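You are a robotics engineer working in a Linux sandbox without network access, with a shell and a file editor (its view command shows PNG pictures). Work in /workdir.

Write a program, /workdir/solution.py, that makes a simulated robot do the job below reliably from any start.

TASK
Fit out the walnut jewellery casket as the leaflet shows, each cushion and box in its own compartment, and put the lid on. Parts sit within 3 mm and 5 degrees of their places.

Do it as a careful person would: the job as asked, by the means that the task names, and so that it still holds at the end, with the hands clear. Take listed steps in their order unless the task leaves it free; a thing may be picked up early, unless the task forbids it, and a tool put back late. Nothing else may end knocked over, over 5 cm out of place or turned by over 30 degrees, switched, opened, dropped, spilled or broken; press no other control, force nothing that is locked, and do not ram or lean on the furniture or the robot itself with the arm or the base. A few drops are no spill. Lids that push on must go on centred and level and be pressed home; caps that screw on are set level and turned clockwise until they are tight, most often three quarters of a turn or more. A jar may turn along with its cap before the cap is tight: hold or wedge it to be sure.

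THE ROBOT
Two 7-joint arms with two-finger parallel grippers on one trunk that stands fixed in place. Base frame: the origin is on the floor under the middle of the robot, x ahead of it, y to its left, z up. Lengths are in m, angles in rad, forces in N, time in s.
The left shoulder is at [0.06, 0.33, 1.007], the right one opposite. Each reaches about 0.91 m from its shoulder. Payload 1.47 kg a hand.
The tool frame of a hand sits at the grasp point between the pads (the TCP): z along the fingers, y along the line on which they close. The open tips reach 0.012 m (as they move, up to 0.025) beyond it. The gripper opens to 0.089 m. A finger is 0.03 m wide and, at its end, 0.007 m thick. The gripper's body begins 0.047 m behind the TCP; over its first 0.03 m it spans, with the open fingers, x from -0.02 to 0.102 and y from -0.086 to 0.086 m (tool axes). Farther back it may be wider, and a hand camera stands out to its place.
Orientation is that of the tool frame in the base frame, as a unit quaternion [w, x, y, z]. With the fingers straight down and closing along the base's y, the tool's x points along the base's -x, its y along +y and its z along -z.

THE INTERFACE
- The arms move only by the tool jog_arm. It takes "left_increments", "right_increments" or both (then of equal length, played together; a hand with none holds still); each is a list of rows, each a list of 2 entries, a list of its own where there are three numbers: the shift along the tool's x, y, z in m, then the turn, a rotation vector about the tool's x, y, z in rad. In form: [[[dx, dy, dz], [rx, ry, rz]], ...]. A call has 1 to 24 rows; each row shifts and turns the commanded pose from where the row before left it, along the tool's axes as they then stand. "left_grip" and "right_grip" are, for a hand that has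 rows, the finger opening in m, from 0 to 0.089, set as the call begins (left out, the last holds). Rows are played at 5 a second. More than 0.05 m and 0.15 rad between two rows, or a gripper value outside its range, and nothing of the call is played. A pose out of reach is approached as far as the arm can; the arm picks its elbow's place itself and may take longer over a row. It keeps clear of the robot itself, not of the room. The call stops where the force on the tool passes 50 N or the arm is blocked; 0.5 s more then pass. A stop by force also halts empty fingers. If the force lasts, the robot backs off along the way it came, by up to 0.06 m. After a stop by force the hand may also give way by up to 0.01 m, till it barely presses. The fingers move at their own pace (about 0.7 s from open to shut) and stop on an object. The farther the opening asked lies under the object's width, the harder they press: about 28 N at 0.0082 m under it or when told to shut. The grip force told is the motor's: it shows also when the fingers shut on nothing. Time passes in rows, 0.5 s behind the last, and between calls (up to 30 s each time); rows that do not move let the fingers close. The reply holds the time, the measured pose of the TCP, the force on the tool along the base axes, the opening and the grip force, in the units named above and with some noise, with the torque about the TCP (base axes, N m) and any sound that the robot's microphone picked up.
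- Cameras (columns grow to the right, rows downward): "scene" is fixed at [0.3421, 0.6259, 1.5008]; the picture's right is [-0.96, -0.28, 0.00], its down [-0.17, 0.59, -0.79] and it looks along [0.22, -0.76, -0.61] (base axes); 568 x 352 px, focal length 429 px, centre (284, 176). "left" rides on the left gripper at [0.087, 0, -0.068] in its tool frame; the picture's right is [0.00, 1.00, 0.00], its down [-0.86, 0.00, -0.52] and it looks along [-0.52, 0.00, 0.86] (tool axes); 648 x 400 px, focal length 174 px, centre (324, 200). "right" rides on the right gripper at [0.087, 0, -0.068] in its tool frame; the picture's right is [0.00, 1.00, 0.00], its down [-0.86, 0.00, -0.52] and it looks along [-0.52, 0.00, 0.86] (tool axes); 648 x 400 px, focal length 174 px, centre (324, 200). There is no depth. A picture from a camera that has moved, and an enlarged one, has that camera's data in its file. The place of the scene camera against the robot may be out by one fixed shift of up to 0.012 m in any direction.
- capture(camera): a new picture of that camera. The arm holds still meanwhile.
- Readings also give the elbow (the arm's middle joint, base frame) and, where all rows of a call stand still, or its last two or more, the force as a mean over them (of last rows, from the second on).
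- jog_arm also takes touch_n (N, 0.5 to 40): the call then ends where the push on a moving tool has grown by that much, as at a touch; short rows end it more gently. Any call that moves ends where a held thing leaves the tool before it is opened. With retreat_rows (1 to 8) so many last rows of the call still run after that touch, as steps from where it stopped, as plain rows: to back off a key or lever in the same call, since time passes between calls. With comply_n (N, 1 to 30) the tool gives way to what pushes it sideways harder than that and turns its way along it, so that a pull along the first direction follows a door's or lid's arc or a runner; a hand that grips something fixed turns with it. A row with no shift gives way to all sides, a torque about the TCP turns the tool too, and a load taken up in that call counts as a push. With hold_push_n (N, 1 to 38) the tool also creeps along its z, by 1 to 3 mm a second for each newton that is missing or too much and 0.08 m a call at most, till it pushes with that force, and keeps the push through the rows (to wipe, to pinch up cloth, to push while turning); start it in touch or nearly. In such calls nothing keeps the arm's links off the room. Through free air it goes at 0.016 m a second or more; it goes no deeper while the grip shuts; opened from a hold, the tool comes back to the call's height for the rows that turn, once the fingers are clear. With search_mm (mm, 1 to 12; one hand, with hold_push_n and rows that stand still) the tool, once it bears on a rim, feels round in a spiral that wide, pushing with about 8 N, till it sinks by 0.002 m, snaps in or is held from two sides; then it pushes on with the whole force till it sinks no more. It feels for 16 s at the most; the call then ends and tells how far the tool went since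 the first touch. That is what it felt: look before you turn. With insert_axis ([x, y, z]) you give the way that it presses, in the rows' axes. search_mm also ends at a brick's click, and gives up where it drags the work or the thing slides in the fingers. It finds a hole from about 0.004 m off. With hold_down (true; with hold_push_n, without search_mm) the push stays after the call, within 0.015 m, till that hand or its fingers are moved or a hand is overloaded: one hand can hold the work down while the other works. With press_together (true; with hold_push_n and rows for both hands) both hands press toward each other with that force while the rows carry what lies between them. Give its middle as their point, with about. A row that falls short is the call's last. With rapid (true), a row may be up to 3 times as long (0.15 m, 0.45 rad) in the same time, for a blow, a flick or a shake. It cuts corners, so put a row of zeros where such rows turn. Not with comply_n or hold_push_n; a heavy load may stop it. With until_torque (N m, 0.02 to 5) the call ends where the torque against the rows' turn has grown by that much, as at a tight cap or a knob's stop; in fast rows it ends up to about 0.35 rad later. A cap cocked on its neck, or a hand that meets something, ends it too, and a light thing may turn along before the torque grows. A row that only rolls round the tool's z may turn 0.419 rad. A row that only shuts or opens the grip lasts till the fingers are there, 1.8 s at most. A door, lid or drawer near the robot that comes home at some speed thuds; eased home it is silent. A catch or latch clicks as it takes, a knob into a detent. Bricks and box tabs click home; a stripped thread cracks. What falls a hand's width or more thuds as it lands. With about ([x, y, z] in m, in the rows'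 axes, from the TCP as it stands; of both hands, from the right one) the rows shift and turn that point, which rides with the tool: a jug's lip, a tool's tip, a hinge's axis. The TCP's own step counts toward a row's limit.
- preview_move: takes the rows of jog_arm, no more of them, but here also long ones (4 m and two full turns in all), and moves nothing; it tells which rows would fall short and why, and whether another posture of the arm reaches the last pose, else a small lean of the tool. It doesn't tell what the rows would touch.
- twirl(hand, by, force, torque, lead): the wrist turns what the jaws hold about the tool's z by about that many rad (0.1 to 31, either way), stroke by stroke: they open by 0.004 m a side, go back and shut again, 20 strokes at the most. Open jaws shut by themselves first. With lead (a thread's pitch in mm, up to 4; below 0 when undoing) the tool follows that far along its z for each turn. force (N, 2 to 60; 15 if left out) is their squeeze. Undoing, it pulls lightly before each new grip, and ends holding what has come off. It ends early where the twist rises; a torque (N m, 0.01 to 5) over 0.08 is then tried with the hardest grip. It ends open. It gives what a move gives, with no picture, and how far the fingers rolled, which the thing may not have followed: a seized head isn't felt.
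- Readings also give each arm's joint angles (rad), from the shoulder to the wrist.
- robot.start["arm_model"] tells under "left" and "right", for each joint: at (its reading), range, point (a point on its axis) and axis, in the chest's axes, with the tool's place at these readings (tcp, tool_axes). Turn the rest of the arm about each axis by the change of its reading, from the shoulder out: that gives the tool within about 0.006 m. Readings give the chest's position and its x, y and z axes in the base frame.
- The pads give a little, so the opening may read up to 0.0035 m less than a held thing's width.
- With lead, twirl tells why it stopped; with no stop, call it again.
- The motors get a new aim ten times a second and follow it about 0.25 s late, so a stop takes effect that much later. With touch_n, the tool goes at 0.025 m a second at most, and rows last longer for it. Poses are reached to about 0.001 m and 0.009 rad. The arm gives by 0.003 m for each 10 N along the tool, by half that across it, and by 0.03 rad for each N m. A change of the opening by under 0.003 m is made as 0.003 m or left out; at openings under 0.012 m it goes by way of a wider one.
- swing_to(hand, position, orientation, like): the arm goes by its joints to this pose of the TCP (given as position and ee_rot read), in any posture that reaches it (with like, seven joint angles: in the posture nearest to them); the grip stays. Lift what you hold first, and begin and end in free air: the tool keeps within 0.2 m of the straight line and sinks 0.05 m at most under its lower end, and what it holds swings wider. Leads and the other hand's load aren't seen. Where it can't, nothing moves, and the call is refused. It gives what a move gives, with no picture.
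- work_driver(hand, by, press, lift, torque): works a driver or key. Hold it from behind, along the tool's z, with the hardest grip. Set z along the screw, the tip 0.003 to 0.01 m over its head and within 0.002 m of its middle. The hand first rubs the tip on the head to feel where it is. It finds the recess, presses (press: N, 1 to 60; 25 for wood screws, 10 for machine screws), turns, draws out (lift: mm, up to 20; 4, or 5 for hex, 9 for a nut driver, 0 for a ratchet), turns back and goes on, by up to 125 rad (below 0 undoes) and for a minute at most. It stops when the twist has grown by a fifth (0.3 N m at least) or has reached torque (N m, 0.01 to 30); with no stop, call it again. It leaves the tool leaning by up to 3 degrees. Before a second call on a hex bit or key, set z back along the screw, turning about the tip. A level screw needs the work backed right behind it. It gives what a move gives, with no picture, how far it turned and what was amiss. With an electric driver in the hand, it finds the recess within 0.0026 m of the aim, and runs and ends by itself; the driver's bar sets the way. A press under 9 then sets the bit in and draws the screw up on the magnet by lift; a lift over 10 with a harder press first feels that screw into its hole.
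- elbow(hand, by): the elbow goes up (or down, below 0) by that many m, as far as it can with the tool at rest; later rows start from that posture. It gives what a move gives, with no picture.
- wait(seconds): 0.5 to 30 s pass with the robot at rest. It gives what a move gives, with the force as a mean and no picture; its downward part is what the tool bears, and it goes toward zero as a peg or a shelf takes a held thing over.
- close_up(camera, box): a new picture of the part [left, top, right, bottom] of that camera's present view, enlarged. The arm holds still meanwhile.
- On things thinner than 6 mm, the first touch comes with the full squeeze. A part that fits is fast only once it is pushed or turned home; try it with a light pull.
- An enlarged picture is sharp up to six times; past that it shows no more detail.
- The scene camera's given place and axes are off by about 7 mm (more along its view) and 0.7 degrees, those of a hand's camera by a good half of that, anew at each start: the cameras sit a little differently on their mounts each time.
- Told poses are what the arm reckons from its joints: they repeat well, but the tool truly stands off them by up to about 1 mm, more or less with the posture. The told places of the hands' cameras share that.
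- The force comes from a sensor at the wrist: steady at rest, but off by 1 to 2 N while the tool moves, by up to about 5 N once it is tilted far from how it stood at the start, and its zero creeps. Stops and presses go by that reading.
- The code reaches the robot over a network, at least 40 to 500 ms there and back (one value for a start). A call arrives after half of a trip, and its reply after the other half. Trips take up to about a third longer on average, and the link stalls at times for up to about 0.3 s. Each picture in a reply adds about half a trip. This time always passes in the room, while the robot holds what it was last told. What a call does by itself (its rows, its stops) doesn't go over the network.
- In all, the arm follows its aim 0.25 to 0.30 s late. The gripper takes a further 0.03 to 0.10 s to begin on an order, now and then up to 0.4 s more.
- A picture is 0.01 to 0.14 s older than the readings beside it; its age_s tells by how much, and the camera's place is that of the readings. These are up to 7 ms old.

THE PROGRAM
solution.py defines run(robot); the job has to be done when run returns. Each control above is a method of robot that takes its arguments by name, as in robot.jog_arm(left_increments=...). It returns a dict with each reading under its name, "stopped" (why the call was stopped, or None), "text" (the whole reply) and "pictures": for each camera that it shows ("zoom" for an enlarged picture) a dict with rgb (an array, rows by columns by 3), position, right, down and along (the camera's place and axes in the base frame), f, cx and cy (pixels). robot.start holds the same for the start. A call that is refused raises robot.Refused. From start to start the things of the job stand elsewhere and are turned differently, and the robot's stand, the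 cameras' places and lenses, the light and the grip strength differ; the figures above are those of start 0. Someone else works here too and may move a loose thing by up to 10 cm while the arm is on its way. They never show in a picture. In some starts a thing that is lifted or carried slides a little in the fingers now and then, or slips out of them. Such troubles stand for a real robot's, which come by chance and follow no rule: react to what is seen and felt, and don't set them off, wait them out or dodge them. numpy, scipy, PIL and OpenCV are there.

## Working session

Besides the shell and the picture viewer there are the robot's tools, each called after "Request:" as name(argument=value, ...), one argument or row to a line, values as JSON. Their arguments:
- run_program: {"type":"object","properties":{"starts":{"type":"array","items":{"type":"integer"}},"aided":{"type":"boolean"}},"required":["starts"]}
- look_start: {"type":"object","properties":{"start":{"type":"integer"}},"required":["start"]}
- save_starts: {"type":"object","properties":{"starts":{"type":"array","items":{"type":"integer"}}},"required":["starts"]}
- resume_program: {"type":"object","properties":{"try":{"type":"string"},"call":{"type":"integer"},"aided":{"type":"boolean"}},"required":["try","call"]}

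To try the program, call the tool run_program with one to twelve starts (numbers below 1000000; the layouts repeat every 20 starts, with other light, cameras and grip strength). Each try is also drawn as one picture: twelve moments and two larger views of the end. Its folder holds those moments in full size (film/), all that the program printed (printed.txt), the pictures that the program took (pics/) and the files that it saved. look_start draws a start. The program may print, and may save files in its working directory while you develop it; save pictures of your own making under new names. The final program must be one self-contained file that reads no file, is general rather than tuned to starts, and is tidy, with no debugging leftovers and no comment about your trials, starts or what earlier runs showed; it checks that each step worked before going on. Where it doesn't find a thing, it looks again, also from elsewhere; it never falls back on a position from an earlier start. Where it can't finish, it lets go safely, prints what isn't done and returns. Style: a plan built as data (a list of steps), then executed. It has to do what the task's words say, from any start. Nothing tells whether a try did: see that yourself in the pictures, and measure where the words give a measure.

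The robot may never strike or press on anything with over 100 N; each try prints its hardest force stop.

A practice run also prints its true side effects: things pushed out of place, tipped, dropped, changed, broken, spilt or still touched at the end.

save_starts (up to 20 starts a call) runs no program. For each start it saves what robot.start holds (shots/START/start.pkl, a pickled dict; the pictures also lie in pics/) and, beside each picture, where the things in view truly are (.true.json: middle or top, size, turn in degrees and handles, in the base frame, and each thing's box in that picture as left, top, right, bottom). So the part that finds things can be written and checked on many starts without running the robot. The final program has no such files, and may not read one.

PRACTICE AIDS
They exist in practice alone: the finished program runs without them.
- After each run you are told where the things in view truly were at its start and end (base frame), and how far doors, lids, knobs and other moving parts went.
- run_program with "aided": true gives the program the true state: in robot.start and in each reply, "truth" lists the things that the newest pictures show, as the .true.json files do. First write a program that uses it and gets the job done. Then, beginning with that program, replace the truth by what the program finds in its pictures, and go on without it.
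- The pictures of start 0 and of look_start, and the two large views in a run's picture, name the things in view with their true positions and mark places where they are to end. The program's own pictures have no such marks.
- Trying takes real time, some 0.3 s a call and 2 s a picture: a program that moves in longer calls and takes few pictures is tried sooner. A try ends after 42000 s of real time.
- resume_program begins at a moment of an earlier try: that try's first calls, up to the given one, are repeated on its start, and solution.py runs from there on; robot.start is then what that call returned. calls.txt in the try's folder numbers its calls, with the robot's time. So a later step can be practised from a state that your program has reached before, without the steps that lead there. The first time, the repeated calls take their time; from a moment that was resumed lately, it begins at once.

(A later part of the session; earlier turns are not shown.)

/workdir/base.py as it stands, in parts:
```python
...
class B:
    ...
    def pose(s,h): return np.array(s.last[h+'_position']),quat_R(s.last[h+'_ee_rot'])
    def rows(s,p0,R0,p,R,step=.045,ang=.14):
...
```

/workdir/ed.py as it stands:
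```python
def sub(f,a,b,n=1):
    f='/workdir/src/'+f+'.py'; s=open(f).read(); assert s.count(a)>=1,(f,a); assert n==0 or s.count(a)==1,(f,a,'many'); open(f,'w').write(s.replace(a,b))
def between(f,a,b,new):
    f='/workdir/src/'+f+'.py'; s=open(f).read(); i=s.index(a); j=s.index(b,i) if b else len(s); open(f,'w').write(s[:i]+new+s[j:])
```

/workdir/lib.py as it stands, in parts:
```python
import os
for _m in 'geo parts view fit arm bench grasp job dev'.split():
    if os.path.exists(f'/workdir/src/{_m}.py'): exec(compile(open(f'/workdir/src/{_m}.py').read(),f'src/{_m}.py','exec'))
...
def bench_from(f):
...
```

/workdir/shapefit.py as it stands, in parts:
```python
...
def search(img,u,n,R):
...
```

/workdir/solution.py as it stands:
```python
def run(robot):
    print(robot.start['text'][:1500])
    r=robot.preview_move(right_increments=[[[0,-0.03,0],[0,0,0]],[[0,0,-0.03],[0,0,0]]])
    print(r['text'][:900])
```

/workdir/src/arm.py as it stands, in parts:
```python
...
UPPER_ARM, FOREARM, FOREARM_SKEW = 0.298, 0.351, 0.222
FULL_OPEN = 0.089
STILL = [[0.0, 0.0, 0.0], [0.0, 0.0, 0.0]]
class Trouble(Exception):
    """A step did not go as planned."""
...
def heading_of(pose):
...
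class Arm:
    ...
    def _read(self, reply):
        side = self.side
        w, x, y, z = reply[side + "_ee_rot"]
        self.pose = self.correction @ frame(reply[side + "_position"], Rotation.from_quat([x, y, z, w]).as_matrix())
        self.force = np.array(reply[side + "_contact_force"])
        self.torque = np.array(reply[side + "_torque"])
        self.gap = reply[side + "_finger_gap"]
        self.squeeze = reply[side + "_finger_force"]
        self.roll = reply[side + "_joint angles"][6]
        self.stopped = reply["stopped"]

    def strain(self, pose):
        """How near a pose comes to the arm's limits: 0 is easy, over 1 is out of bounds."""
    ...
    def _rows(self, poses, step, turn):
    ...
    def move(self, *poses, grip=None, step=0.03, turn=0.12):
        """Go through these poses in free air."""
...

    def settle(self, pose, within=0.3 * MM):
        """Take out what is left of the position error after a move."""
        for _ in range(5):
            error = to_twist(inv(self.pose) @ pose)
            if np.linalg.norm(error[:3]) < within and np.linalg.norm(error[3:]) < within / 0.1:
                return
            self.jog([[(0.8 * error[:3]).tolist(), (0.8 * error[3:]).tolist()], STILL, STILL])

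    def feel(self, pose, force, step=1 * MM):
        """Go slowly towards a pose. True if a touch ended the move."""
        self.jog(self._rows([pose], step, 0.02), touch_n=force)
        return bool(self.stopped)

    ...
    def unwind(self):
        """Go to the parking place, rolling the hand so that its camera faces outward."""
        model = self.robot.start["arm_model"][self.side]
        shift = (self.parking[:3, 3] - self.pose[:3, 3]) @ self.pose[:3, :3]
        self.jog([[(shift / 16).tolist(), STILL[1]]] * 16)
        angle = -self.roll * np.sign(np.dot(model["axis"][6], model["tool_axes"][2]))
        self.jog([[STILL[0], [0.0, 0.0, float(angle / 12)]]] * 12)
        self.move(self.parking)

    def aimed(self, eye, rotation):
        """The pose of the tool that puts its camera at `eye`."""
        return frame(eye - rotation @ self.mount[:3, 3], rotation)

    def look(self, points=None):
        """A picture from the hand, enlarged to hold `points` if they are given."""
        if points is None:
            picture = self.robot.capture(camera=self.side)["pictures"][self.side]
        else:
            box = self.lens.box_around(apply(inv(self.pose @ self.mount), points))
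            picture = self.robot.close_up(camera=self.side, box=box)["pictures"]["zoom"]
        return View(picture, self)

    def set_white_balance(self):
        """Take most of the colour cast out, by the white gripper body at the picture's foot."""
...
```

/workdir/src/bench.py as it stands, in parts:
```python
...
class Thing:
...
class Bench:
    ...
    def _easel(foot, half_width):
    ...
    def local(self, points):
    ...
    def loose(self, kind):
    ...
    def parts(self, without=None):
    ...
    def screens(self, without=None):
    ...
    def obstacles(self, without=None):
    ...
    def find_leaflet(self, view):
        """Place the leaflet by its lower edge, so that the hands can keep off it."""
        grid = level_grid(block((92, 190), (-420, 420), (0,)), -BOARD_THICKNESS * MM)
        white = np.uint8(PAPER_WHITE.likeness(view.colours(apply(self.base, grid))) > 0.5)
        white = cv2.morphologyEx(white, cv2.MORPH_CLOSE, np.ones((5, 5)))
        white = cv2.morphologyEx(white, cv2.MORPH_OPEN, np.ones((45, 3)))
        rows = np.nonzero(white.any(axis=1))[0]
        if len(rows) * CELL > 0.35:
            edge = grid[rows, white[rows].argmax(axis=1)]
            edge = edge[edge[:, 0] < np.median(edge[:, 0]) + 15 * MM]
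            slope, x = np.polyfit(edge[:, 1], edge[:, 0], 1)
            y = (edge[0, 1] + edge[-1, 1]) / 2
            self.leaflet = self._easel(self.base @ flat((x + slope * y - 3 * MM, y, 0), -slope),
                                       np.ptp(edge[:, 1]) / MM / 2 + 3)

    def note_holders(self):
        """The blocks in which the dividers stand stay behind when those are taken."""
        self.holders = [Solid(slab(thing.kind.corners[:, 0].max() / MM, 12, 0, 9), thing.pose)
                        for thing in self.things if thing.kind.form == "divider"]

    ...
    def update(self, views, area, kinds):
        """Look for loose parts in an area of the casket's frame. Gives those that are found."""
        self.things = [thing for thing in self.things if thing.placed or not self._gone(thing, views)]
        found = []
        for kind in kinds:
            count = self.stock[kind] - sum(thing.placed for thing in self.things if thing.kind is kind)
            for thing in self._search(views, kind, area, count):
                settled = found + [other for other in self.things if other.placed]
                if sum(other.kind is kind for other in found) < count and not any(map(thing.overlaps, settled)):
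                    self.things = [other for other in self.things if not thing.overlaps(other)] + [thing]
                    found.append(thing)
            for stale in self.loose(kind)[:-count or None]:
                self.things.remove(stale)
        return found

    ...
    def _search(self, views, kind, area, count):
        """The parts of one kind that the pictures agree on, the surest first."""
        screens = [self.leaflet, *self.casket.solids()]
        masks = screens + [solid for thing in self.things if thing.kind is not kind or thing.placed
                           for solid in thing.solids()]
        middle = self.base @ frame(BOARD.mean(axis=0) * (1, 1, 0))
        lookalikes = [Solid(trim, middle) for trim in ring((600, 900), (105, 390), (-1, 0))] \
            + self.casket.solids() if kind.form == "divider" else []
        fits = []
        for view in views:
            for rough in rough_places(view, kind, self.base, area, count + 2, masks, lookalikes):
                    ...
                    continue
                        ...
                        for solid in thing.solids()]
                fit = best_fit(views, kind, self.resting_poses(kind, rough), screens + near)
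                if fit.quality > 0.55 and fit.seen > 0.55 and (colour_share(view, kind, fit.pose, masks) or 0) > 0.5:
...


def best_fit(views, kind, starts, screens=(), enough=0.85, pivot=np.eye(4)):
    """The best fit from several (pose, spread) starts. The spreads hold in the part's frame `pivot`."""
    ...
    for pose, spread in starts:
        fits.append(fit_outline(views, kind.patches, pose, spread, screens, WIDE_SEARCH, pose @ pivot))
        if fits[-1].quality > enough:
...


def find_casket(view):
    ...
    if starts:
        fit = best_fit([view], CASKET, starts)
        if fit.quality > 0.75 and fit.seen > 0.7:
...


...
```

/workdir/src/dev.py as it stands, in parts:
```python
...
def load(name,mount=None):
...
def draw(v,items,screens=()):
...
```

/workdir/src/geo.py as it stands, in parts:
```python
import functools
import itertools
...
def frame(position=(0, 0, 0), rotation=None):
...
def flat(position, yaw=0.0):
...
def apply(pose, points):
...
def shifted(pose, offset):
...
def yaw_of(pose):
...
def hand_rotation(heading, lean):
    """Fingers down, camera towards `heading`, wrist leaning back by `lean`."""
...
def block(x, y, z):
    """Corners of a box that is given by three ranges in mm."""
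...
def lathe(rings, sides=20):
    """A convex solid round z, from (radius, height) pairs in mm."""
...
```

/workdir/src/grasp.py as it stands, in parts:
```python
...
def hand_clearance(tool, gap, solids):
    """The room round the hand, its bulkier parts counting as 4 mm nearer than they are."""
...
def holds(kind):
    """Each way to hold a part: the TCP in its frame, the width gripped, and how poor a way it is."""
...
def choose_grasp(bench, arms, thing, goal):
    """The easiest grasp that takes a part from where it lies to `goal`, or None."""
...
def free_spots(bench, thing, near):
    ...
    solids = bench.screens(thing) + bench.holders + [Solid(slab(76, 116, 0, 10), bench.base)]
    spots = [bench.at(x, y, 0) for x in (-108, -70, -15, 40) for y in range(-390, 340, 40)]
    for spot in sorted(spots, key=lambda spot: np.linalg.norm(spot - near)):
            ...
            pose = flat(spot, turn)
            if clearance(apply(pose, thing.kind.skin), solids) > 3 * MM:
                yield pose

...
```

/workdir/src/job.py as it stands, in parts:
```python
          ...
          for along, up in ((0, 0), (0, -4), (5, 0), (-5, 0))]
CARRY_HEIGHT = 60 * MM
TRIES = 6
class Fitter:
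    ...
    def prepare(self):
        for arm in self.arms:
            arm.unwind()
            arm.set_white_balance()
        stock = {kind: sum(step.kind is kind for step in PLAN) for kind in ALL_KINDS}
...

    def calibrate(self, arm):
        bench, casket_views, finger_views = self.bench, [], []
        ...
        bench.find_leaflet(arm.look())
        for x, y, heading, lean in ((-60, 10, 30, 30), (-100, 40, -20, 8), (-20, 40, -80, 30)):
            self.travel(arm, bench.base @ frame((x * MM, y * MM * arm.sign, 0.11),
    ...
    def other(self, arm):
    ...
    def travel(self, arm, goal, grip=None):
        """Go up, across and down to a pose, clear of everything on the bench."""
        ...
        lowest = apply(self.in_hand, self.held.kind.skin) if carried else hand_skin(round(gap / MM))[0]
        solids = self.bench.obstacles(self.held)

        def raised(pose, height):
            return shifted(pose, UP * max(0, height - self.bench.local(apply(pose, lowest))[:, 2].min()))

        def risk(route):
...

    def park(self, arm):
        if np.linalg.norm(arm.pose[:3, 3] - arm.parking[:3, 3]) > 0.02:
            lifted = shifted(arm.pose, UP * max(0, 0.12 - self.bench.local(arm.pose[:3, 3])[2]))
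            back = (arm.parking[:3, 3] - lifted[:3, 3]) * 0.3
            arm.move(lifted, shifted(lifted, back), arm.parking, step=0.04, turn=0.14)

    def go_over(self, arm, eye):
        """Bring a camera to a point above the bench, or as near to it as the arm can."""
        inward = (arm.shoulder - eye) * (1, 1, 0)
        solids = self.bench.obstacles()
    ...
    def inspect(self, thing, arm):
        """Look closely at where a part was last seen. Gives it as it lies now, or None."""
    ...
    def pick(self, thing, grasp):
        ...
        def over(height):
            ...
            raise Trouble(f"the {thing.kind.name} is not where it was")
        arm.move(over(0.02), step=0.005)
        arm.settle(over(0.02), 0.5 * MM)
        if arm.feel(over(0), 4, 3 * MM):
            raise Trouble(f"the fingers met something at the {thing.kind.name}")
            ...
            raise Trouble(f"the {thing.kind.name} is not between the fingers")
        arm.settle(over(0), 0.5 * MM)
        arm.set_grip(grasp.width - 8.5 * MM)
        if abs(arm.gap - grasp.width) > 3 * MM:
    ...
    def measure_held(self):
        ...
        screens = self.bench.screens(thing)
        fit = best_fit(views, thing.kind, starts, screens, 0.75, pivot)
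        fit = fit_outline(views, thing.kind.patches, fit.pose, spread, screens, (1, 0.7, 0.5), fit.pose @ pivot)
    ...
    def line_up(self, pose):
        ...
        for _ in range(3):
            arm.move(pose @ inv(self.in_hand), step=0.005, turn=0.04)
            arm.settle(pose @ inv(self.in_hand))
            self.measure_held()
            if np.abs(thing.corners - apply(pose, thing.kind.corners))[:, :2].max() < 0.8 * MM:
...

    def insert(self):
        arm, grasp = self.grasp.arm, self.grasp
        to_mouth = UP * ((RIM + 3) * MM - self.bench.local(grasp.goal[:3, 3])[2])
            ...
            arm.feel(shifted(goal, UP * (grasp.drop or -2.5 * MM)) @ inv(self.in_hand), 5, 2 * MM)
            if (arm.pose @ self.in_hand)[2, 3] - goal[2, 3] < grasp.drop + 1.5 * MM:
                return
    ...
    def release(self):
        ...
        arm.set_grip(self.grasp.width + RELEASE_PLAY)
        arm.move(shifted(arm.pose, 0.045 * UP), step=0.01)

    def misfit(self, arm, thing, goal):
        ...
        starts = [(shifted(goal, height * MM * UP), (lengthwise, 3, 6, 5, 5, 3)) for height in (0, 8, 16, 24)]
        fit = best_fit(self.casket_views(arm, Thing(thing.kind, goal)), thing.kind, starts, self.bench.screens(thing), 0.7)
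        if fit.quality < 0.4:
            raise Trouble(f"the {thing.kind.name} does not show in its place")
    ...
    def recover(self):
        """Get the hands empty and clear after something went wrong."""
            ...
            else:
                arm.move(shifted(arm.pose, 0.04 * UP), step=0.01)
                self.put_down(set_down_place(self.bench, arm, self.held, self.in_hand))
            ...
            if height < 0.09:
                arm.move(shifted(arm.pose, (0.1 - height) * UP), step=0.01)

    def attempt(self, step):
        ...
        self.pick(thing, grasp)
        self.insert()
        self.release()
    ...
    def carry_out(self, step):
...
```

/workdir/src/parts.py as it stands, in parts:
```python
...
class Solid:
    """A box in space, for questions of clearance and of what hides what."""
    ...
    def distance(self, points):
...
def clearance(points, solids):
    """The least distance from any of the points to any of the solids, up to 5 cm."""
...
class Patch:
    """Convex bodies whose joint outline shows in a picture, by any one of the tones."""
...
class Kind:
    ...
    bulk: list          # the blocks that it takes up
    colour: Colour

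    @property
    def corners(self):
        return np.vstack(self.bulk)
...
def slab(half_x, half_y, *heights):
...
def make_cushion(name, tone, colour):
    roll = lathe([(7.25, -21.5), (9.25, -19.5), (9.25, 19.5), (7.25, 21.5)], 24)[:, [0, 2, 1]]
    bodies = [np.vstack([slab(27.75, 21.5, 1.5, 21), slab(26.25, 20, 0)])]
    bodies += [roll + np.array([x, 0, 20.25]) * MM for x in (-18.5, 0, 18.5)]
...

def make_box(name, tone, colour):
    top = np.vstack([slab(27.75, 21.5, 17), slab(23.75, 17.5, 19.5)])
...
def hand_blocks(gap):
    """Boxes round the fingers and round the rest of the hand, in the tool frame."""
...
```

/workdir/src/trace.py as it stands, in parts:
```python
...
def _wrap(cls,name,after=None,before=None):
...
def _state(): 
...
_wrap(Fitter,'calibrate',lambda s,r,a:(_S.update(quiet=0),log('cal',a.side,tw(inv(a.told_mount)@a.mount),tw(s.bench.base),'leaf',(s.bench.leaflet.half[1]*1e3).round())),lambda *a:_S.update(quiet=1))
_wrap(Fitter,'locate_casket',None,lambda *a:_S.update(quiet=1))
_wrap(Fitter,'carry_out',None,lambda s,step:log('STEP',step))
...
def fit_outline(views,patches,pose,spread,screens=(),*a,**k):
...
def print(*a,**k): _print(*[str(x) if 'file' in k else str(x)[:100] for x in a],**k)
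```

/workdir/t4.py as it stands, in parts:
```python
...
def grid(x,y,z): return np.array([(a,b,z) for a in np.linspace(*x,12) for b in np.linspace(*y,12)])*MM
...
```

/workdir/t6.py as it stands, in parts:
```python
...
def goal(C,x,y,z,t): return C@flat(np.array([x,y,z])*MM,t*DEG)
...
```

View /workdir/v/a.png

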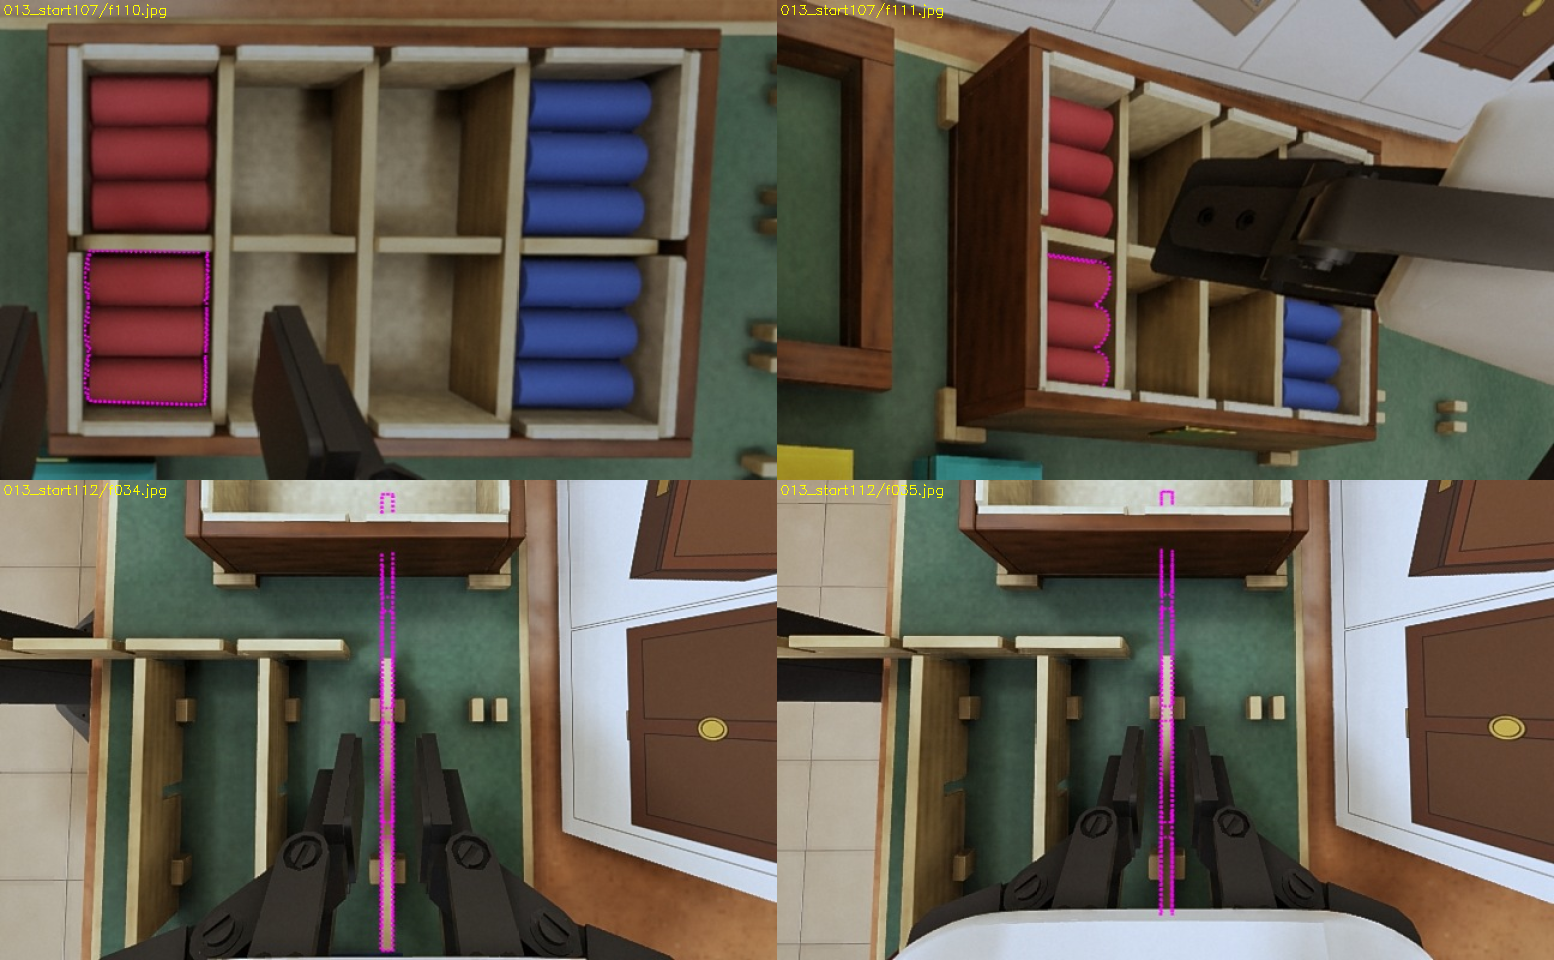

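```bash
cd /workdir && head -9 runs/013_start112/log.txt | cut -c1-170; grep -h "^\[c[0-9]* t[0-9]*\] cal" runs/013_start*/log.txt | cut -c10-140; cat > t10.py <<'E'
from lib import *
B,vs,area,kinds=bench_from('runs/013_start112/u022.pkl')
class Rb: start=pickle.load(open('shots/12/start.pkl','rb'))
A=[Arm(Rb,k) for k in('right','left')]
th=B.loose(LONG_DIVIDER)[0]; goal=B.base@flat((0,0,.006),np.pi/2); solids=B.obstacles(th)
lf=inv(B.base)@inv(B.leaflet.to_own)@frame(-B.leaflet.half*[1,0,1]); print(tw(lf),B.leaflet.half)
for tool,w,pen in holds(LONG_DIVIDER):
    for a in A:
        for e in (goal,goal@HALF_TURN):
            s1,s2=a.strain(shifted(th.pose@tool,.03*UP)),a.strain(shifted(e@tool,.045*UP))
            if max(s1,s2)<1.5: print(a.side,(tool[:3,3]*1e3).round(),round(heading_of(tool)/DEG),round(np.arccos(-tool[2,2])/DEG),round(s1,2),round(s2,2),round(hand_clearance(th.pose@tool,.013,solids)*1e3,1),round(hand_clearance(e@tool,.011,solids)*1e3,1))
E
python t10.py
```

```text
[c24 t47] cal right [1.73, -0.81, -4.76, -0.05, 0.25, 0.02] [700.6, 70.28, 835.35, 0.0, 0.0, -1.29] leaf 225.0
[c39 t75] cal left [-1.96, 3.08, 5.8, -0.43, 0.02, 0.06] [700.6, 70.28, 835.35, 0.0, 0.0, -1.29] leaf 278.0
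[c43 t81]  scan [16, 17] 3s lid[10, 255, 1, 0, 0, 0] teal box[-108, 100, 0, 0, 0, 89] yellow box[-108, 195, 0, 0, 0, 90] white box[-116, 339, 0, 0, 0, 30]
[c47 t90]  scan [18, 19] 4s teal box[-108, 100, 0, 0, 0, 90] short divider[13, -156, 0, 0, 0, 91] short divider[60, -137, 0, 0, 0, 90]
[c51 t100]  scan [20, 21] 4s red cushion[-97, -325, 0, 0, 0, 0] red cushion[-23, -434, -1, 13, -20, 116] blue cushion[-97, -397, 0, 0, 0, 0] blue cushion[-7, -325, 0, 0, 
[c51 t100] STEP long divider, lengthwise
[c55 t109]  scan [22, 23] 1s long divider[65, -255, -1, 0, 0, 90]
[c55 t109]  pick long divider[65, -255, -1, 0, 0, 90] right at [-75.0, 0.0, 42.0] head 0 lean 10 w 0.005 0.01 drop 0.0
[c57 t115]     fit [24]  q0.98 s0.71 [-0.03, 0.54, -0.06, -0.04, -0.05, -0.0]
 cal right [1.86, 2.61, 1.9, 0.12, 0.01, 0.05] [652.26, 68.38, 822.12, 0.0, 0.0, 5.71] leaf 225.0
 cal left [1.31, -3.66, -8.85, 0.37, 0.05, -0.16] [652.26, 68.38, 822.12, 0.0, 0.0, 5.71] leaf 218.0
 cal right [1.36, 1.33, -5.23, 0.16, -0.01, -0.15] [702.61, 48.67, 826.12, 0.0, 0.0, -5.29] leaf 226.0
 cal left [-0.88, -2.45, -1.28, 0.4, -0.16, 0.21] [702.61, 48.67, 826.12, 0.0, 0.0, -5.29] leaf 224.0
 cal right [-0.57, 6.52, -0.84, 0.47, -0.04, 0.0] [604.14, 151.82, 832.25, 0.0, 0.0, 4.24] leaf 222.0
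 cal left [-0.84, -1.62, -0.08, 0.23, 0.02, 0.04] [604.14, 151.82, 832.25, 0.0, 0.0, 4.24] leaf 224.0
 cal right [1.83, 1.06, 4.44, -0.17, 0.14, -0.2] [618.69, 123.72, 837.41, 0.0, 0.0, 3.94] leaf 225.0
 cal left [-0.41, 1.44, 0.49, -0.29, 0.04, -0.09] [618.69, 123.72, 837.41, 0.0, 0.0, 3.94] leaf 124.0
 cal right [-1.26, -1.11, 4.13, 0.27, 0.03, 0.01] [606.25, -18.96, 828.5, 0.0, 0.0, -5.67] leaf 226.0
 cal left [-0.2, 1.71, 0.7, -0.04, 0.17, -0.08] [606.25, -18.96, 828.5, 0.0, 0.0, -5.67] leaf 228.0
 cal right [0.4, -4.25, 2.23, -0.87, -0.3, -0.27] [664.9, -87.57, 840.3, 0.0, 0.0, -4.32] leaf 226.0
 cal left [3.04, -0.32, -5.03, -0.19, -0.16, 0.26] [664.9, -87.57, 840.3, 0.0, 0.0, -4.32] leaf 222.0
 cal right [1.73, -0.81, -4.76, -0.05, 0.25, 0.02] [700.6, 70.28, 835.35, 0.0, 0.0, -1.29] leaf 225.0
 cal left [-1.96, 3.08, 5.8, -0.43, 0.02, 0.06] [700.6, 70.28, 835.35, 0.0, 0.0, -1.29] leaf 278.0
 cal right [0.42, 1.47, -3.22, 0.06, -0.04, -0.16] [606.19, 95.42, 836.66, 0.0, 0.0, 4.82] leaf 225.0
 cal left [-1.96, -5.96, 7.07, -0.3, 0.13, -0.01] [606.19, 95.42, 836.66, 0.0, 0.0, 4.82] leaf 234.0
[89.0, -145.0, -12.0, -0.0, 26.0, 0.0] [0.05   0.278  0.1525]
right [-75.   0.  42.] 0 10 0.91 1.04 1.2 6.7
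right [-76.   0.  43.] 0 20 0.83 0.56 -0.1 6.1
right [-77.   0.  44.] 0 27 0.79 0.24 -1.3 4.9
right [-81.   0.  44.] 0 34 0.78 0.0 -2.9 1.6
right [-83.   0.  44.] 0 40 0.78 0.0 -4.5 -0.5
right [-75.   0.  42.] 180 10 0.91 1.04 1.2 6.7
right [-28.   0.  43.] 0 20 0.86 1.03 -0.1 10.4
right [-29.   0.  44.] 0 27 0.77 0.67 -1.4 10.3
right [-33.   0.  44.] 0 34 0.71 0.33 -2.9 10.2
right [-35.   0.  44.] 0 40 0.67 0.06 -4.5 10.1
right [25.  0. 44.] 0 27 0.85 1.24 -1.4 10.3
right [21.  0. 44.] 0 34 0.73 0.86 -3.0 10.2
right [19.  0. 44.] 0 40 0.65 0.56 -4.6 10.1
right [69.  0. 44.] 0 34 0.84 1.4 -3.0 0.8
right [67.  0. 44.] 0 40 0.72 1.08 -4.6 2.4
```

```bash
cd /workdir && cat > t11.py <<'E'
from lib import *
import re,glob
cases=[]
for D in sorted(glob.glob('runs/01[23]_start*')):
    step=None; last=None
    for l in open(D+'/log.txt'):
        if 'STEP' in l: step=[s for s in PLAN if str(s) in l][0]
        m=re.search(r'scan \[(\d+)',l)
        if m: u=int(m[1])
        m=re.search(r'fit \[(\d+), (\d+)\]',l)
        if m: last=int(m[1]),int(m[2])
        if ('lies' in l or 'show in its' in l) and step.kind.form=='cushion':
            B,*_=bench_from(f'{D}/u{u:03d}.pkl'); vs=[load(f'{D}/v{n:03d}.pkl') for n in last]
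            goal=B.base@flat(np.multiply(step.place,MM))
            vs[1].hand+=[Solid(c,vs[0].tool) for g in hand_blocks(vs[0].gap) for c in g]
            for v in vs:
                fit=fit_outline([v],CASKET.patches,B.base,(2,2,2,.2,.2,.5),B.parts(),about=B.base@RIM_CENTRE); v.pose=B.base@inv(fit.pose)@v.pose
            cases.append((B,vs,step.kind,goal))
roll = lathe([(7.25, -21.5), (9.25, -19.5), (9.25, 19.5), (7.25, 21.5)], 24)[:, [0, 2, 1]]
rolls=[roll + np.array([x, 0, 20.25]) * MM for x in (-18.5, 0, 18.5)]
def V(k):
    p=k.patches[0]; lit=(1,0,0) if k is RED_CUSHION else (0,0,1)
    return {'old':k.patches,'lit':[Patch(p.bodies,p.tones+[lit],.15)],'rolls':[Patch(rolls,p.tones+[lit],.15)],'both':[p,Patch(rolls,p.tones+[lit],.15)]}
for name in V(RED_CUSHION):
    R=[]
    for B,vs,k,goal in cases:
        f=fit_outline(vs,V(k)[name],goal,(3,3,6,5,5,3),B.screens(),WIDE_SEARCH)
        off=apply(f.pose,k.corners)-apply(goal,k.corners); R.append([f.quality,off[:,2].max()/MM,*tw(inv(goal)@f.pose)])
    R=np.array(R); print(name,len(R)); print(np.percentile(R,[0,10,50,90,100],axis=0).round(2))
E
export OMP_NUM_THREADS=1 OPENBLAS_NUM_THREADS=1; python t11.py
```

```text
old 34
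[[ 0.   -0.08 -1.11 -1.2  -0.76 -4.11 -0.98 -1.47]
 [ 0.53  0.23 -0.74 -0.47 -0.02 -1.79 -0.16 -0.99]
 [ 0.61  0.63 -0.2   0.2   0.22 -0.41  0.26 -0.26]
 [ 0.84  1.19  0.32  1.05  0.51  0.97  0.59  0.25]
 [ 0.88  1.58  0.44  1.72  0.8   1.8   0.74  0.57]]
lit 34
[[ 0.09 -0.14 -5.01 -1.53 -0.95 -5.55 -1.31 -1.22]
 [ 0.53  0.23 -0.8  -0.89 -0.18 -2.   -0.76 -0.75]
 [ 0.64  0.56 -0.26  0.06  0.17 -0.31  0.12 -0.11]
 [ 0.81  1.41  0.35  0.93  0.36  0.98  0.56  0.52]
 [ 0.87 11.85  0.5   3.91 11.22  2.23  0.91  1.01]]
rolls 34
[[ 0.18 -0.63 -4.84 -1.46 -1.26 -2.84 -0.67 -1.83]
 [ 0.64  0.14 -0.66 -0.85 -0.46 -1.9  -0.38 -0.76]
 [ 0.75  0.33 -0.14 -0.08 -0.04 -0.44  0.07  0.  ]
 [ 0.89  0.66  0.32  0.6   0.26  0.97  0.32  0.54]
 [ 0.96 12.12  0.55  3.97 11.17  1.8   0.59  0.82]]
both 34
[[ 0.07  0.07 -4.84 -1.75 -1.03 -5.47 -0.63 -1.36]
 [ 0.5   0.19 -0.71 -0.54 -0.07 -1.93 -0.14 -0.99]
 [ 0.66  0.41 -0.22  0.09  0.08 -0.48  0.2  -0.29]
 [ 0.84  1.13  0.28  0.94  0.4   0.32  0.43  0.24]
 [ 0.88 12.12  0.56  3.97 11.17  2.06  0.8   0.79]]
```

```bash
cd /workdir && grep -h "lies" runs/01[23]_start*/log.txt | python -c "
import sys,numpy as np
S=np.array([eval(l.split('lies')[1]) for l in sys.stdin]); print(len(S)); print(S[(abs(S[:,2])>1.2)])"; grep -B14 -A4 "lies \[[^,]*, [^,]*, [1-9][0-9]" runs/01[23]_start*/log.txt | grep -v "casket q" | cut -c6-200; grep -A22 "STEP lid" runs/013_start115/log.txt | cut -c1-150| grep -v "casket q"
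```

```text
[c489 t711] STEP lid, on the rim
[c494 t721]  scan [150, 151] 0s lid[10, 255, 0, 0, 0, 0]
[c494 t721]  pick lid[10, 255, 0, 0, 0, 0] left at [0.0, 0.0, 44.0] head 0 lean 0 w 0.022 0.036 drop 0.0
[c496 t724]     fit [152]  q0.93 s0.87 [0.09, -0.34, -0.31, 0.03, 0.03, -0.09]
[c500 t730]   feel False left [-0.28, 0.3, 0.8] F [-0.2, 0.0, 0.1] T [0.0, -0.03, 0.01]
[c501 t730]     fit [153]  q0.94 s0.82 [0.05, 0.05, -0.21, -0.04, -0.06, 0.03]
[c507 t739]  picked gap 0.022 27.4 F [-0.2, 0.1, -2.0]
[c509 t744]     fit [154]  q0.95 s0.83 [0.13, 0.7, 0.22, 0.04, 0.4, 0.26]
[c509 t744]     fit [154]  q0.95 s0.83 [-0.0, -0.06, -0.0, 0.03, 0.01, -0.01]
[c509 t744]   held vs goal [-0.27, 0.13, 20.37, 0.19, 0.51, 0.06] slip [0.12, 0.64, 0.22, 0.07, 0.4, 0.25]
[c516 t751]     fit [155]  q0.89 s0.83 [-0.4, -0.35, 0.25, 0.01, 0.02, -0.02]
[c516 t751]     fit [155]  q0.88 s0.83 [-0.0, -0.03, -0.01, 0.02, -0.01, -0.0]
[c516 t751]   held vs goal [-0.3, -0.58, 8.71, 0.21, 0.53, 0.04] slip [-0.28, 0.26, 0.46, 0.09, 0.42, 0.23]
[c517 t753]   feel False left [0.08, -0.06, -2.11] F [-0.4, 0.8, 2.7] T [-0.04, 0.07, 0.01] part [0.18, 0.03, -0.39, -0.05, -0.15, 0.16]
[c521 t762]    stop left stopped in row 16 (left hand): the force on the tool changed by as much as was asked; the commanded pose now lies on the row'
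[c521 t762]   feel True left [0.31, -0.21, -29.55] F [0.0, 0.1, 0.4] T [0.02, -0.02, 0.01]
[c523 t764]     fit [156]  q0.94 s0.90 [0.31, -0.72, -0.52, -0.02, -0.06, 0.03]
[c523 t764]   lies [0.31, -0.72, -0.52, -0.02, -0.06, 0.03]Traceback (most recent call last):
  File "<string>", line 3, in <module>
    S=np.array([eval(l.split('lies')[1]) for l in sys.stdin]); print(len(S)); print(S[(abs(S[:,2])>1.2)])
                ~~~~^^^^^^^^^^^^^^^^^^^^
  File "<string>", line 1
    on the row's line, as far along as the tool got [] F [0.1, -0.1, 0.3] gap 0.0049
              ^
SyntaxError: unterminated string literal (detected at line 1)
```

```bash
cd /workdir && grep "  lies \[" runs/01[23]_start*/log.txt | python -c "
import sys,numpy as np
L=list(sys.stdin); print(len(L))
for l in L:
    s=eval(l.split('lies')[1])
    if abs(s[2])>1.0: print(l.strip())"; grep "feel True.*part" runs/01[23]_start*/log.txt | grep -v start14 | python -c "
import sys,numpy as np
for l in sys.stdin:
    s=eval(l.split('part')[1])
    if s[2]>1.5: print(l[5:32],s)"; cat >> t11.py <<'E'
i=R[:,0].argmin(); B,vs,k,goal=cases[i]; print(i,k.name,[v.n for v in vs],B.base[:3,3])
cv2.imwrite('v/a.png',np.hstack([draw(v,[(k.patches,goal)],B.screens()) for v in vs]))
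E
export OMP_NUM_THREADS=1 OPENBLAS_NUM_THREADS=1; python t11.py | tail -1
```

```text
99
013_start105/log.txt:[c112  [-0.19, 0.22, 2.88, -0.35, -0.3, 0.06]
013_start105/log.txt:[c175  [0.04, 0.67, 33.58, -0.03, -0.03, 0.19]
013_start105/log.txt:[c185  [0.27, 0.3, 13.06, -0.01, 0.27, 0.05]
013_start108/log.txt:[c158  [0.18, 0.77, 12.8, -0.07, 0.03, -0.12]
013_start109/log.txt:[c138  [0.37, 0.09, 35.81, 0.01, -0.4, -0.2]
013_start109/log.txt:[c148  [0.57, -0.66, 35.48, -0.16, -0.48, -0.31]
013_start111/log.txt:[c194  [0.44, -0.43, 12.8, -0.25, -0.17, -0.14]
013_start111/log.txt:[c204  [0.55, 0.36, 36.19, -0.25, -0.31, 0.26]
013_start115/log.txt:[c95 t [0.19, 0.13, 13.62, 0.26, -0.49, -0.27]
013_start115/log.txt:[c121  [0.7, 0.43, 23.65, -0.0, -0.15, 0.12]
6 red cushion [102, 103] [0.7144858  0.06802971 0.82430389]
```

View /workdir/v/a.png

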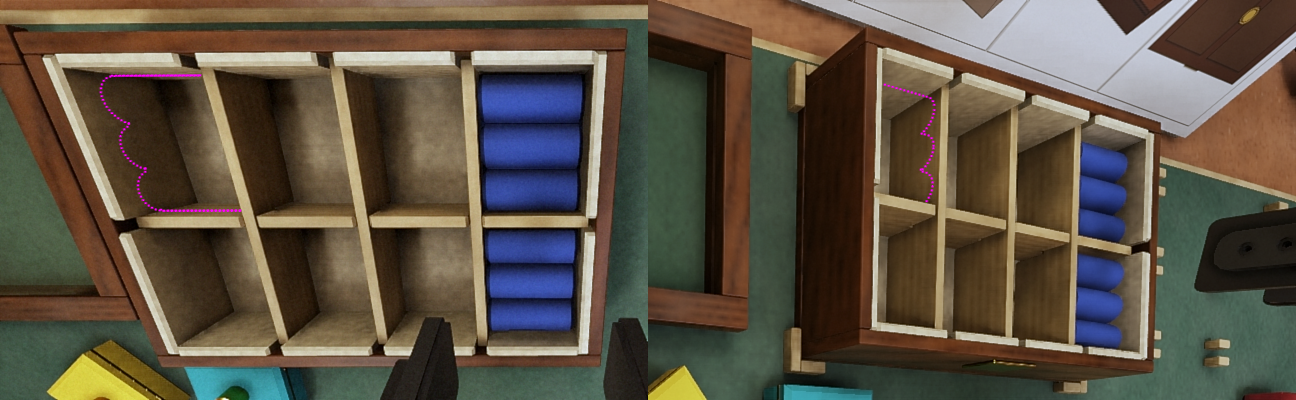

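```bash
cd /workdir && python - <<'E'
from ed import *
# seated patches
sub('parts','''    colour: Colour

    @property''','''    colour: Colour
    crown: list = None  # the patches that still show in a compartment, if not all do

    @property''')
between('parts','''    bodies = [np.vstack([slab(27.75, 21.5, 1.5, 21)''','def make_box','''    rolls = [roll + np.array([x, 0, 20.25]) * MM for x in (-18.5, 0, 18.5)]
    foot = np.vstack([slab(27.75, 21.5, 1.5, 21), slab(26.25, 20, 0)])
    return Kind(name, "cushion", [Patch([foot] + rolls, [tone], 0.2)], [slab(27.75, 21.5, 20)],
                [slab(27.75, 21.5, 0, 29.5)], colour, [Patch(rolls, [tone, np.equal(tone, max(tone))])])


''')
# posture
sub('arm','''        self.roll = reply[side + "_joint angles"][6]
''','''        self.joints = reply[side + "_joint angles"]
''')
sub('arm','-self.roll *','-self.joints[6] *')
sub('arm','''        self.move(self.parking)

''','''        self.move(self.parking)
        self.square_up()

    @property
    def askew(self):
        """Whether the elbow has wandered aside, which ends with the shoulder at its stop."""
        return abs(self.joints[2]) > 0.9

    def square_up(self):
        """At the parking place, bring the elbow back over the line from shoulder to wrist."""
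        x, y, z, w = Rotation.from_matrix(self.parking[:3, :3]).as_quat().tolist()
        with contextlib.suppress(self.robot.Refused):
            self._read(self.robot.swing_to(hand=self.side, position=self.parking[:3, 3].tolist(),
                                           orientation=[w, x, y, z], like=ELBOW_UP))

''')
sub('arm','''FULL_OPEN =''','''ELBOW_UP = [-0.25, -0.5, 0.0, 2.2, 0.0, 1.3, 0.0]
FULL_OPEN =''')
sub('geo','import functools','import contextlib\nimport functools')
between('arm','    def settle(','    def feel(','''    def rise(self, height, step=0.01):
        """Go straight up, as far as the arm can."""
        self.jog(self._rows([shifted(self.pose, height * UP)], step, 0.1))

    def lower_to(self, pose, heights):
        """Come down in stages, each of which takes out what the joints lagged in the one before."""
        for height in heights:
            self.move(shifted(pose, height * MM * UP), step=0.005, turn=0.04)

''')
sub('job','''        solids = self.bench.obstacles(self.held)

        def raised''','''        solids = self.bench.obstacles(self.held)
        if arm.askew and not carried:
            self.park(arm)

        def raised''')
between('job','    def park(','    def go_over(','''    def park(self, arm):
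        if np.linalg.norm(arm.pose[:3, 3] - arm.parking[:3, 3]) > 0.02:
            lifted = shifted(arm.pose, UP * max(0, 0.12 - self.bench.local(arm.pose[:3, 3])[2]))
            back = (arm.parking[:3, 3] - lifted[:3, 3]) * 0.3
            arm.move(lifted, shifted(lifted, back), arm.parking, step=0.04, turn=0.14)
        if arm.askew:
            arm.square_up()

''')
# leaflet once
sub('job','''        for arm in self.arms:
            self.calibrate(arm)
''','''        self.locate_leaflet()
        for arm in self.arms:
            self.calibrate(arm)
''')
between('job','    def calibrate(','''        for x, y, heading, lean in ((-60''','''    def locate_leaflet(self):
        arm, bench = self.arms[0], self.bench
        for eye in ((-40, 0, 260), (-60, -80, 300), (-60, 60, 300)):
            self.travel(arm, arm.aimed(bench.at(*eye), hand_rotation(yaw_of(bench.base), 28 * DEG)))
            if bench.find_leaflet(arm.look()):
                return

    def calibrate(self, arm):
        bench, casket_views, finger_views = self.bench, [], []
''')
between('bench','''        if len(rows) * CELL > 0.35:''','    def note_holders','''        if not 0.35 < len(rows) * CELL < 0.5:
            return False
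        edge = grid[rows, white[rows].argmax(axis=1)]
        edge = edge[edge[:, 0] < np.median(edge[:, 0]) + 15 * MM]
        slope, x = np.polyfit(edge[:, 1], edge[:, 0], 1)
        y = (edge[0, 1] + edge[-1, 1]) / 2
        self.leaflet = self._easel(self.base @ flat((x + slope * y - 3 * MM, y, 0), -slope),
                                   np.ptp(edge[:, 1]) / MM / 2 + 3)
        return True

''')
# no parts inside the casket's walls
sub('bench','''settled = found + [other for other in self.things if other.placed]''','''settled = found + [other for other in self.things if other.placed] + [self.casket]''')
# spots on the board only
sub('grasp','''            if clearance(apply(pose, thing.kind.skin), solids) > 3 * MM:''','''            skin = apply(pose, thing.kind.skin)
            if over_board.distance(skin).max() < 0 and clearance(skin, solids) > 3 * MM:''')
sub('grasp','''    spots = [bench.at''','''    over_board = Solid(np.vstack([BOARD, BOARD + UP]), bench.base)
    spots = [bench.at''')
# staged descents
sub('job','''        arm.move(over(0.02), step=0.005)
        arm.settle(over(0.02), 0.5 * MM)
''','''        arm.lower_to(over(0.02), (5, 0))
''')
sub('job','''        arm.settle(over(0), 0.5 * MM)
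''','''        arm.move(over(0))
''')
sub('job','''            arm.move(pose @ inv(self.in_hand), step=0.005, turn=0.04)
            arm.settle(pose @ inv(self.in_hand))
''','''            arm.lower_to(pose @ inv(self.in_hand), (9, 6, 3, 0))
''')
sub('job','''    def insert(self):
''','''    def insert(self, guided):
        """Lower the held part into its place, or until it is at most `guided` above that."""
''')
sub('job','< grasp.drop + 1.5 * MM:','< max(guided, grasp.drop + 1.5 * MM):')
sub('job','self.insert()','self.insert(GUIDED[step.kind.form] * MM)')
sub('job','CARRY_HEIGHT =','''GUIDED = {"divider": 16, "cushion": 24, "box": 10, "lid": 3.8}     # mm; from here on, its seat guides a part
CARRY_HEIGHT =''')
sub('job','arm.move(shifted(arm.pose, 0.045 * UP), step=0.01)','arm.rise(0.045)',0)
sub('job','arm.move(shifted(arm.pose, 0.04 * UP), step=0.01)','arm.rise(0.04)')
sub('job','arm.move(shifted(arm.pose, (0.1 - height) * UP), step=0.01)','arm.rise(0.1 - height)')
sub('bench','def best_fit(views, kind, starts','def best_fit(views, patches, starts')
sub('bench','fit_outline(views, kind.patches, pose, spread, screens, WIDE','fit_outline(views, patches, pose, spread, screens, WIDE')
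sub('bench','best_fit(views, kind, self','best_fit(views, kind.patches, self')
sub('bench','best_fit([view], CASKET, starts)','best_fit([view], CASKET.patches, starts)')
sub('job','best_fit(views, thing.kind, starts, screens, 0.75, pivot)','best_fit(views, thing.kind.patches, starts, screens, 0.72, pivot)')
sub('job','''        fit = best_fit(self.casket_views(arm, Thing(thing.kind, goal)), thing.kind, starts, self.bench.screens(thing), 0.7)
''','''        views = self.casket_views(arm, Thing(thing.kind, goal))
        fit = best_fit(views, thing.kind.crown or thing.kind.patches, starts, self.bench.screens(thing), 0.7)
''')
sub('trace',"_wrap(Fitter,'locate_casket'","_wrap(Fitter,'travel',lambda s,r,a,*x:log('   q',a.side,np.round(a.joints,1).tolist()))\n_wrap(Arm,'square_up',lambda a,r:log('   square',a.side,np.round(a.joints,1).tolist()))\n_wrap(Fitter,'locate_casket'")
sub('dev',"a.roll","a.joints")
E
cat > src/drops.py <<'E'
# dev only: let go of parts in mid carry, take views, go on with the next part
def run(robot):
    F=Fitter(robot); F.prepare(); B=F.bench
    rng=np.random.default_rng(int(B.base[0,3]*1e6)); k=int(rng.choice([0,1,2,4,4])); log('MODE',k)
    for i,step in enumerate(PLAN):
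        try:
            if i<k: F.carry_out(step); continue
            if k<4 and step.kind.form in('cushion','box') and i not in (5,9): continue
            goal=B.base@flat(np.multiply(step.place,MM),step.turn*DEG)
            th=F.inspect(B.loose(step.kind)[0],None)
            g=th and choose_grasp(B,F.arms,th,goal)
            if not g: continue
            F.pick(th,g); a=g.arm; jog=a.jog; frac=rng.uniform(.15,1) if k<4 else rng.uniform(.55,1)
            def cut(rows,grip=None,**o):
                a.jog=jog; n=max(1,int((len(rows)-2)*frac)); jog(rows[:n]); th.pose=a.pose@F.in_hand
                jog(rows[n:n+2]+[STILL]*2,g.width+.025); raise Trouble('dropped')
            a.jog=cut
            try: F.insert(0)
            except Trouble: pass
            a.jog=jog; F.held=None; B.things.remove(th); a.rise(.06); m=th.middle*(1,1,0)+UP*B.base[2,3]; vs=[]
            for o in ((-.1,-.07,.22),(-.1,.07,.22),(.02,.07,.22),(.02,-.07,.22)):
                F.go_over(a,m+o); vs.append(a.look(m+block((-130,130),(-130,130),(0,40))).n)
            log('LOST',vs[0],round(frac,2),_th(th))
            pickle.dump((_state(),vs,th.pose,[th.kind.name]),open(f'lost{vs[0]:03d}.pkl','wb'))
        except (Trouble,IndexError) as t: log('X',t); F.recover()
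E
cat > build.sh <<'E'
#!/bin/bash
# build.sh final | dev [extra modules]
cd /workdir; python - "$@" <<'P'
import sys,os
mods=[m for m in 'geo parts view fit stray arm bench grasp job'.split() if os.path.exists(f'src/{m}.py')]+(['dev','trace']+sys.argv[2:] if sys.argv[1]=='dev' else [])
open('solution.py','w').write('\n\n\n'.join(open(f'src/{m}.py').read().strip() for m in mods)+'\n')
P
python -m py_compile solution.py && wc -l solution.py
E
sed -i 's/fit arm bench/fit stray arm bench/' lib.py
./build.sh dev drops
```

```text
1555 solution.py
```

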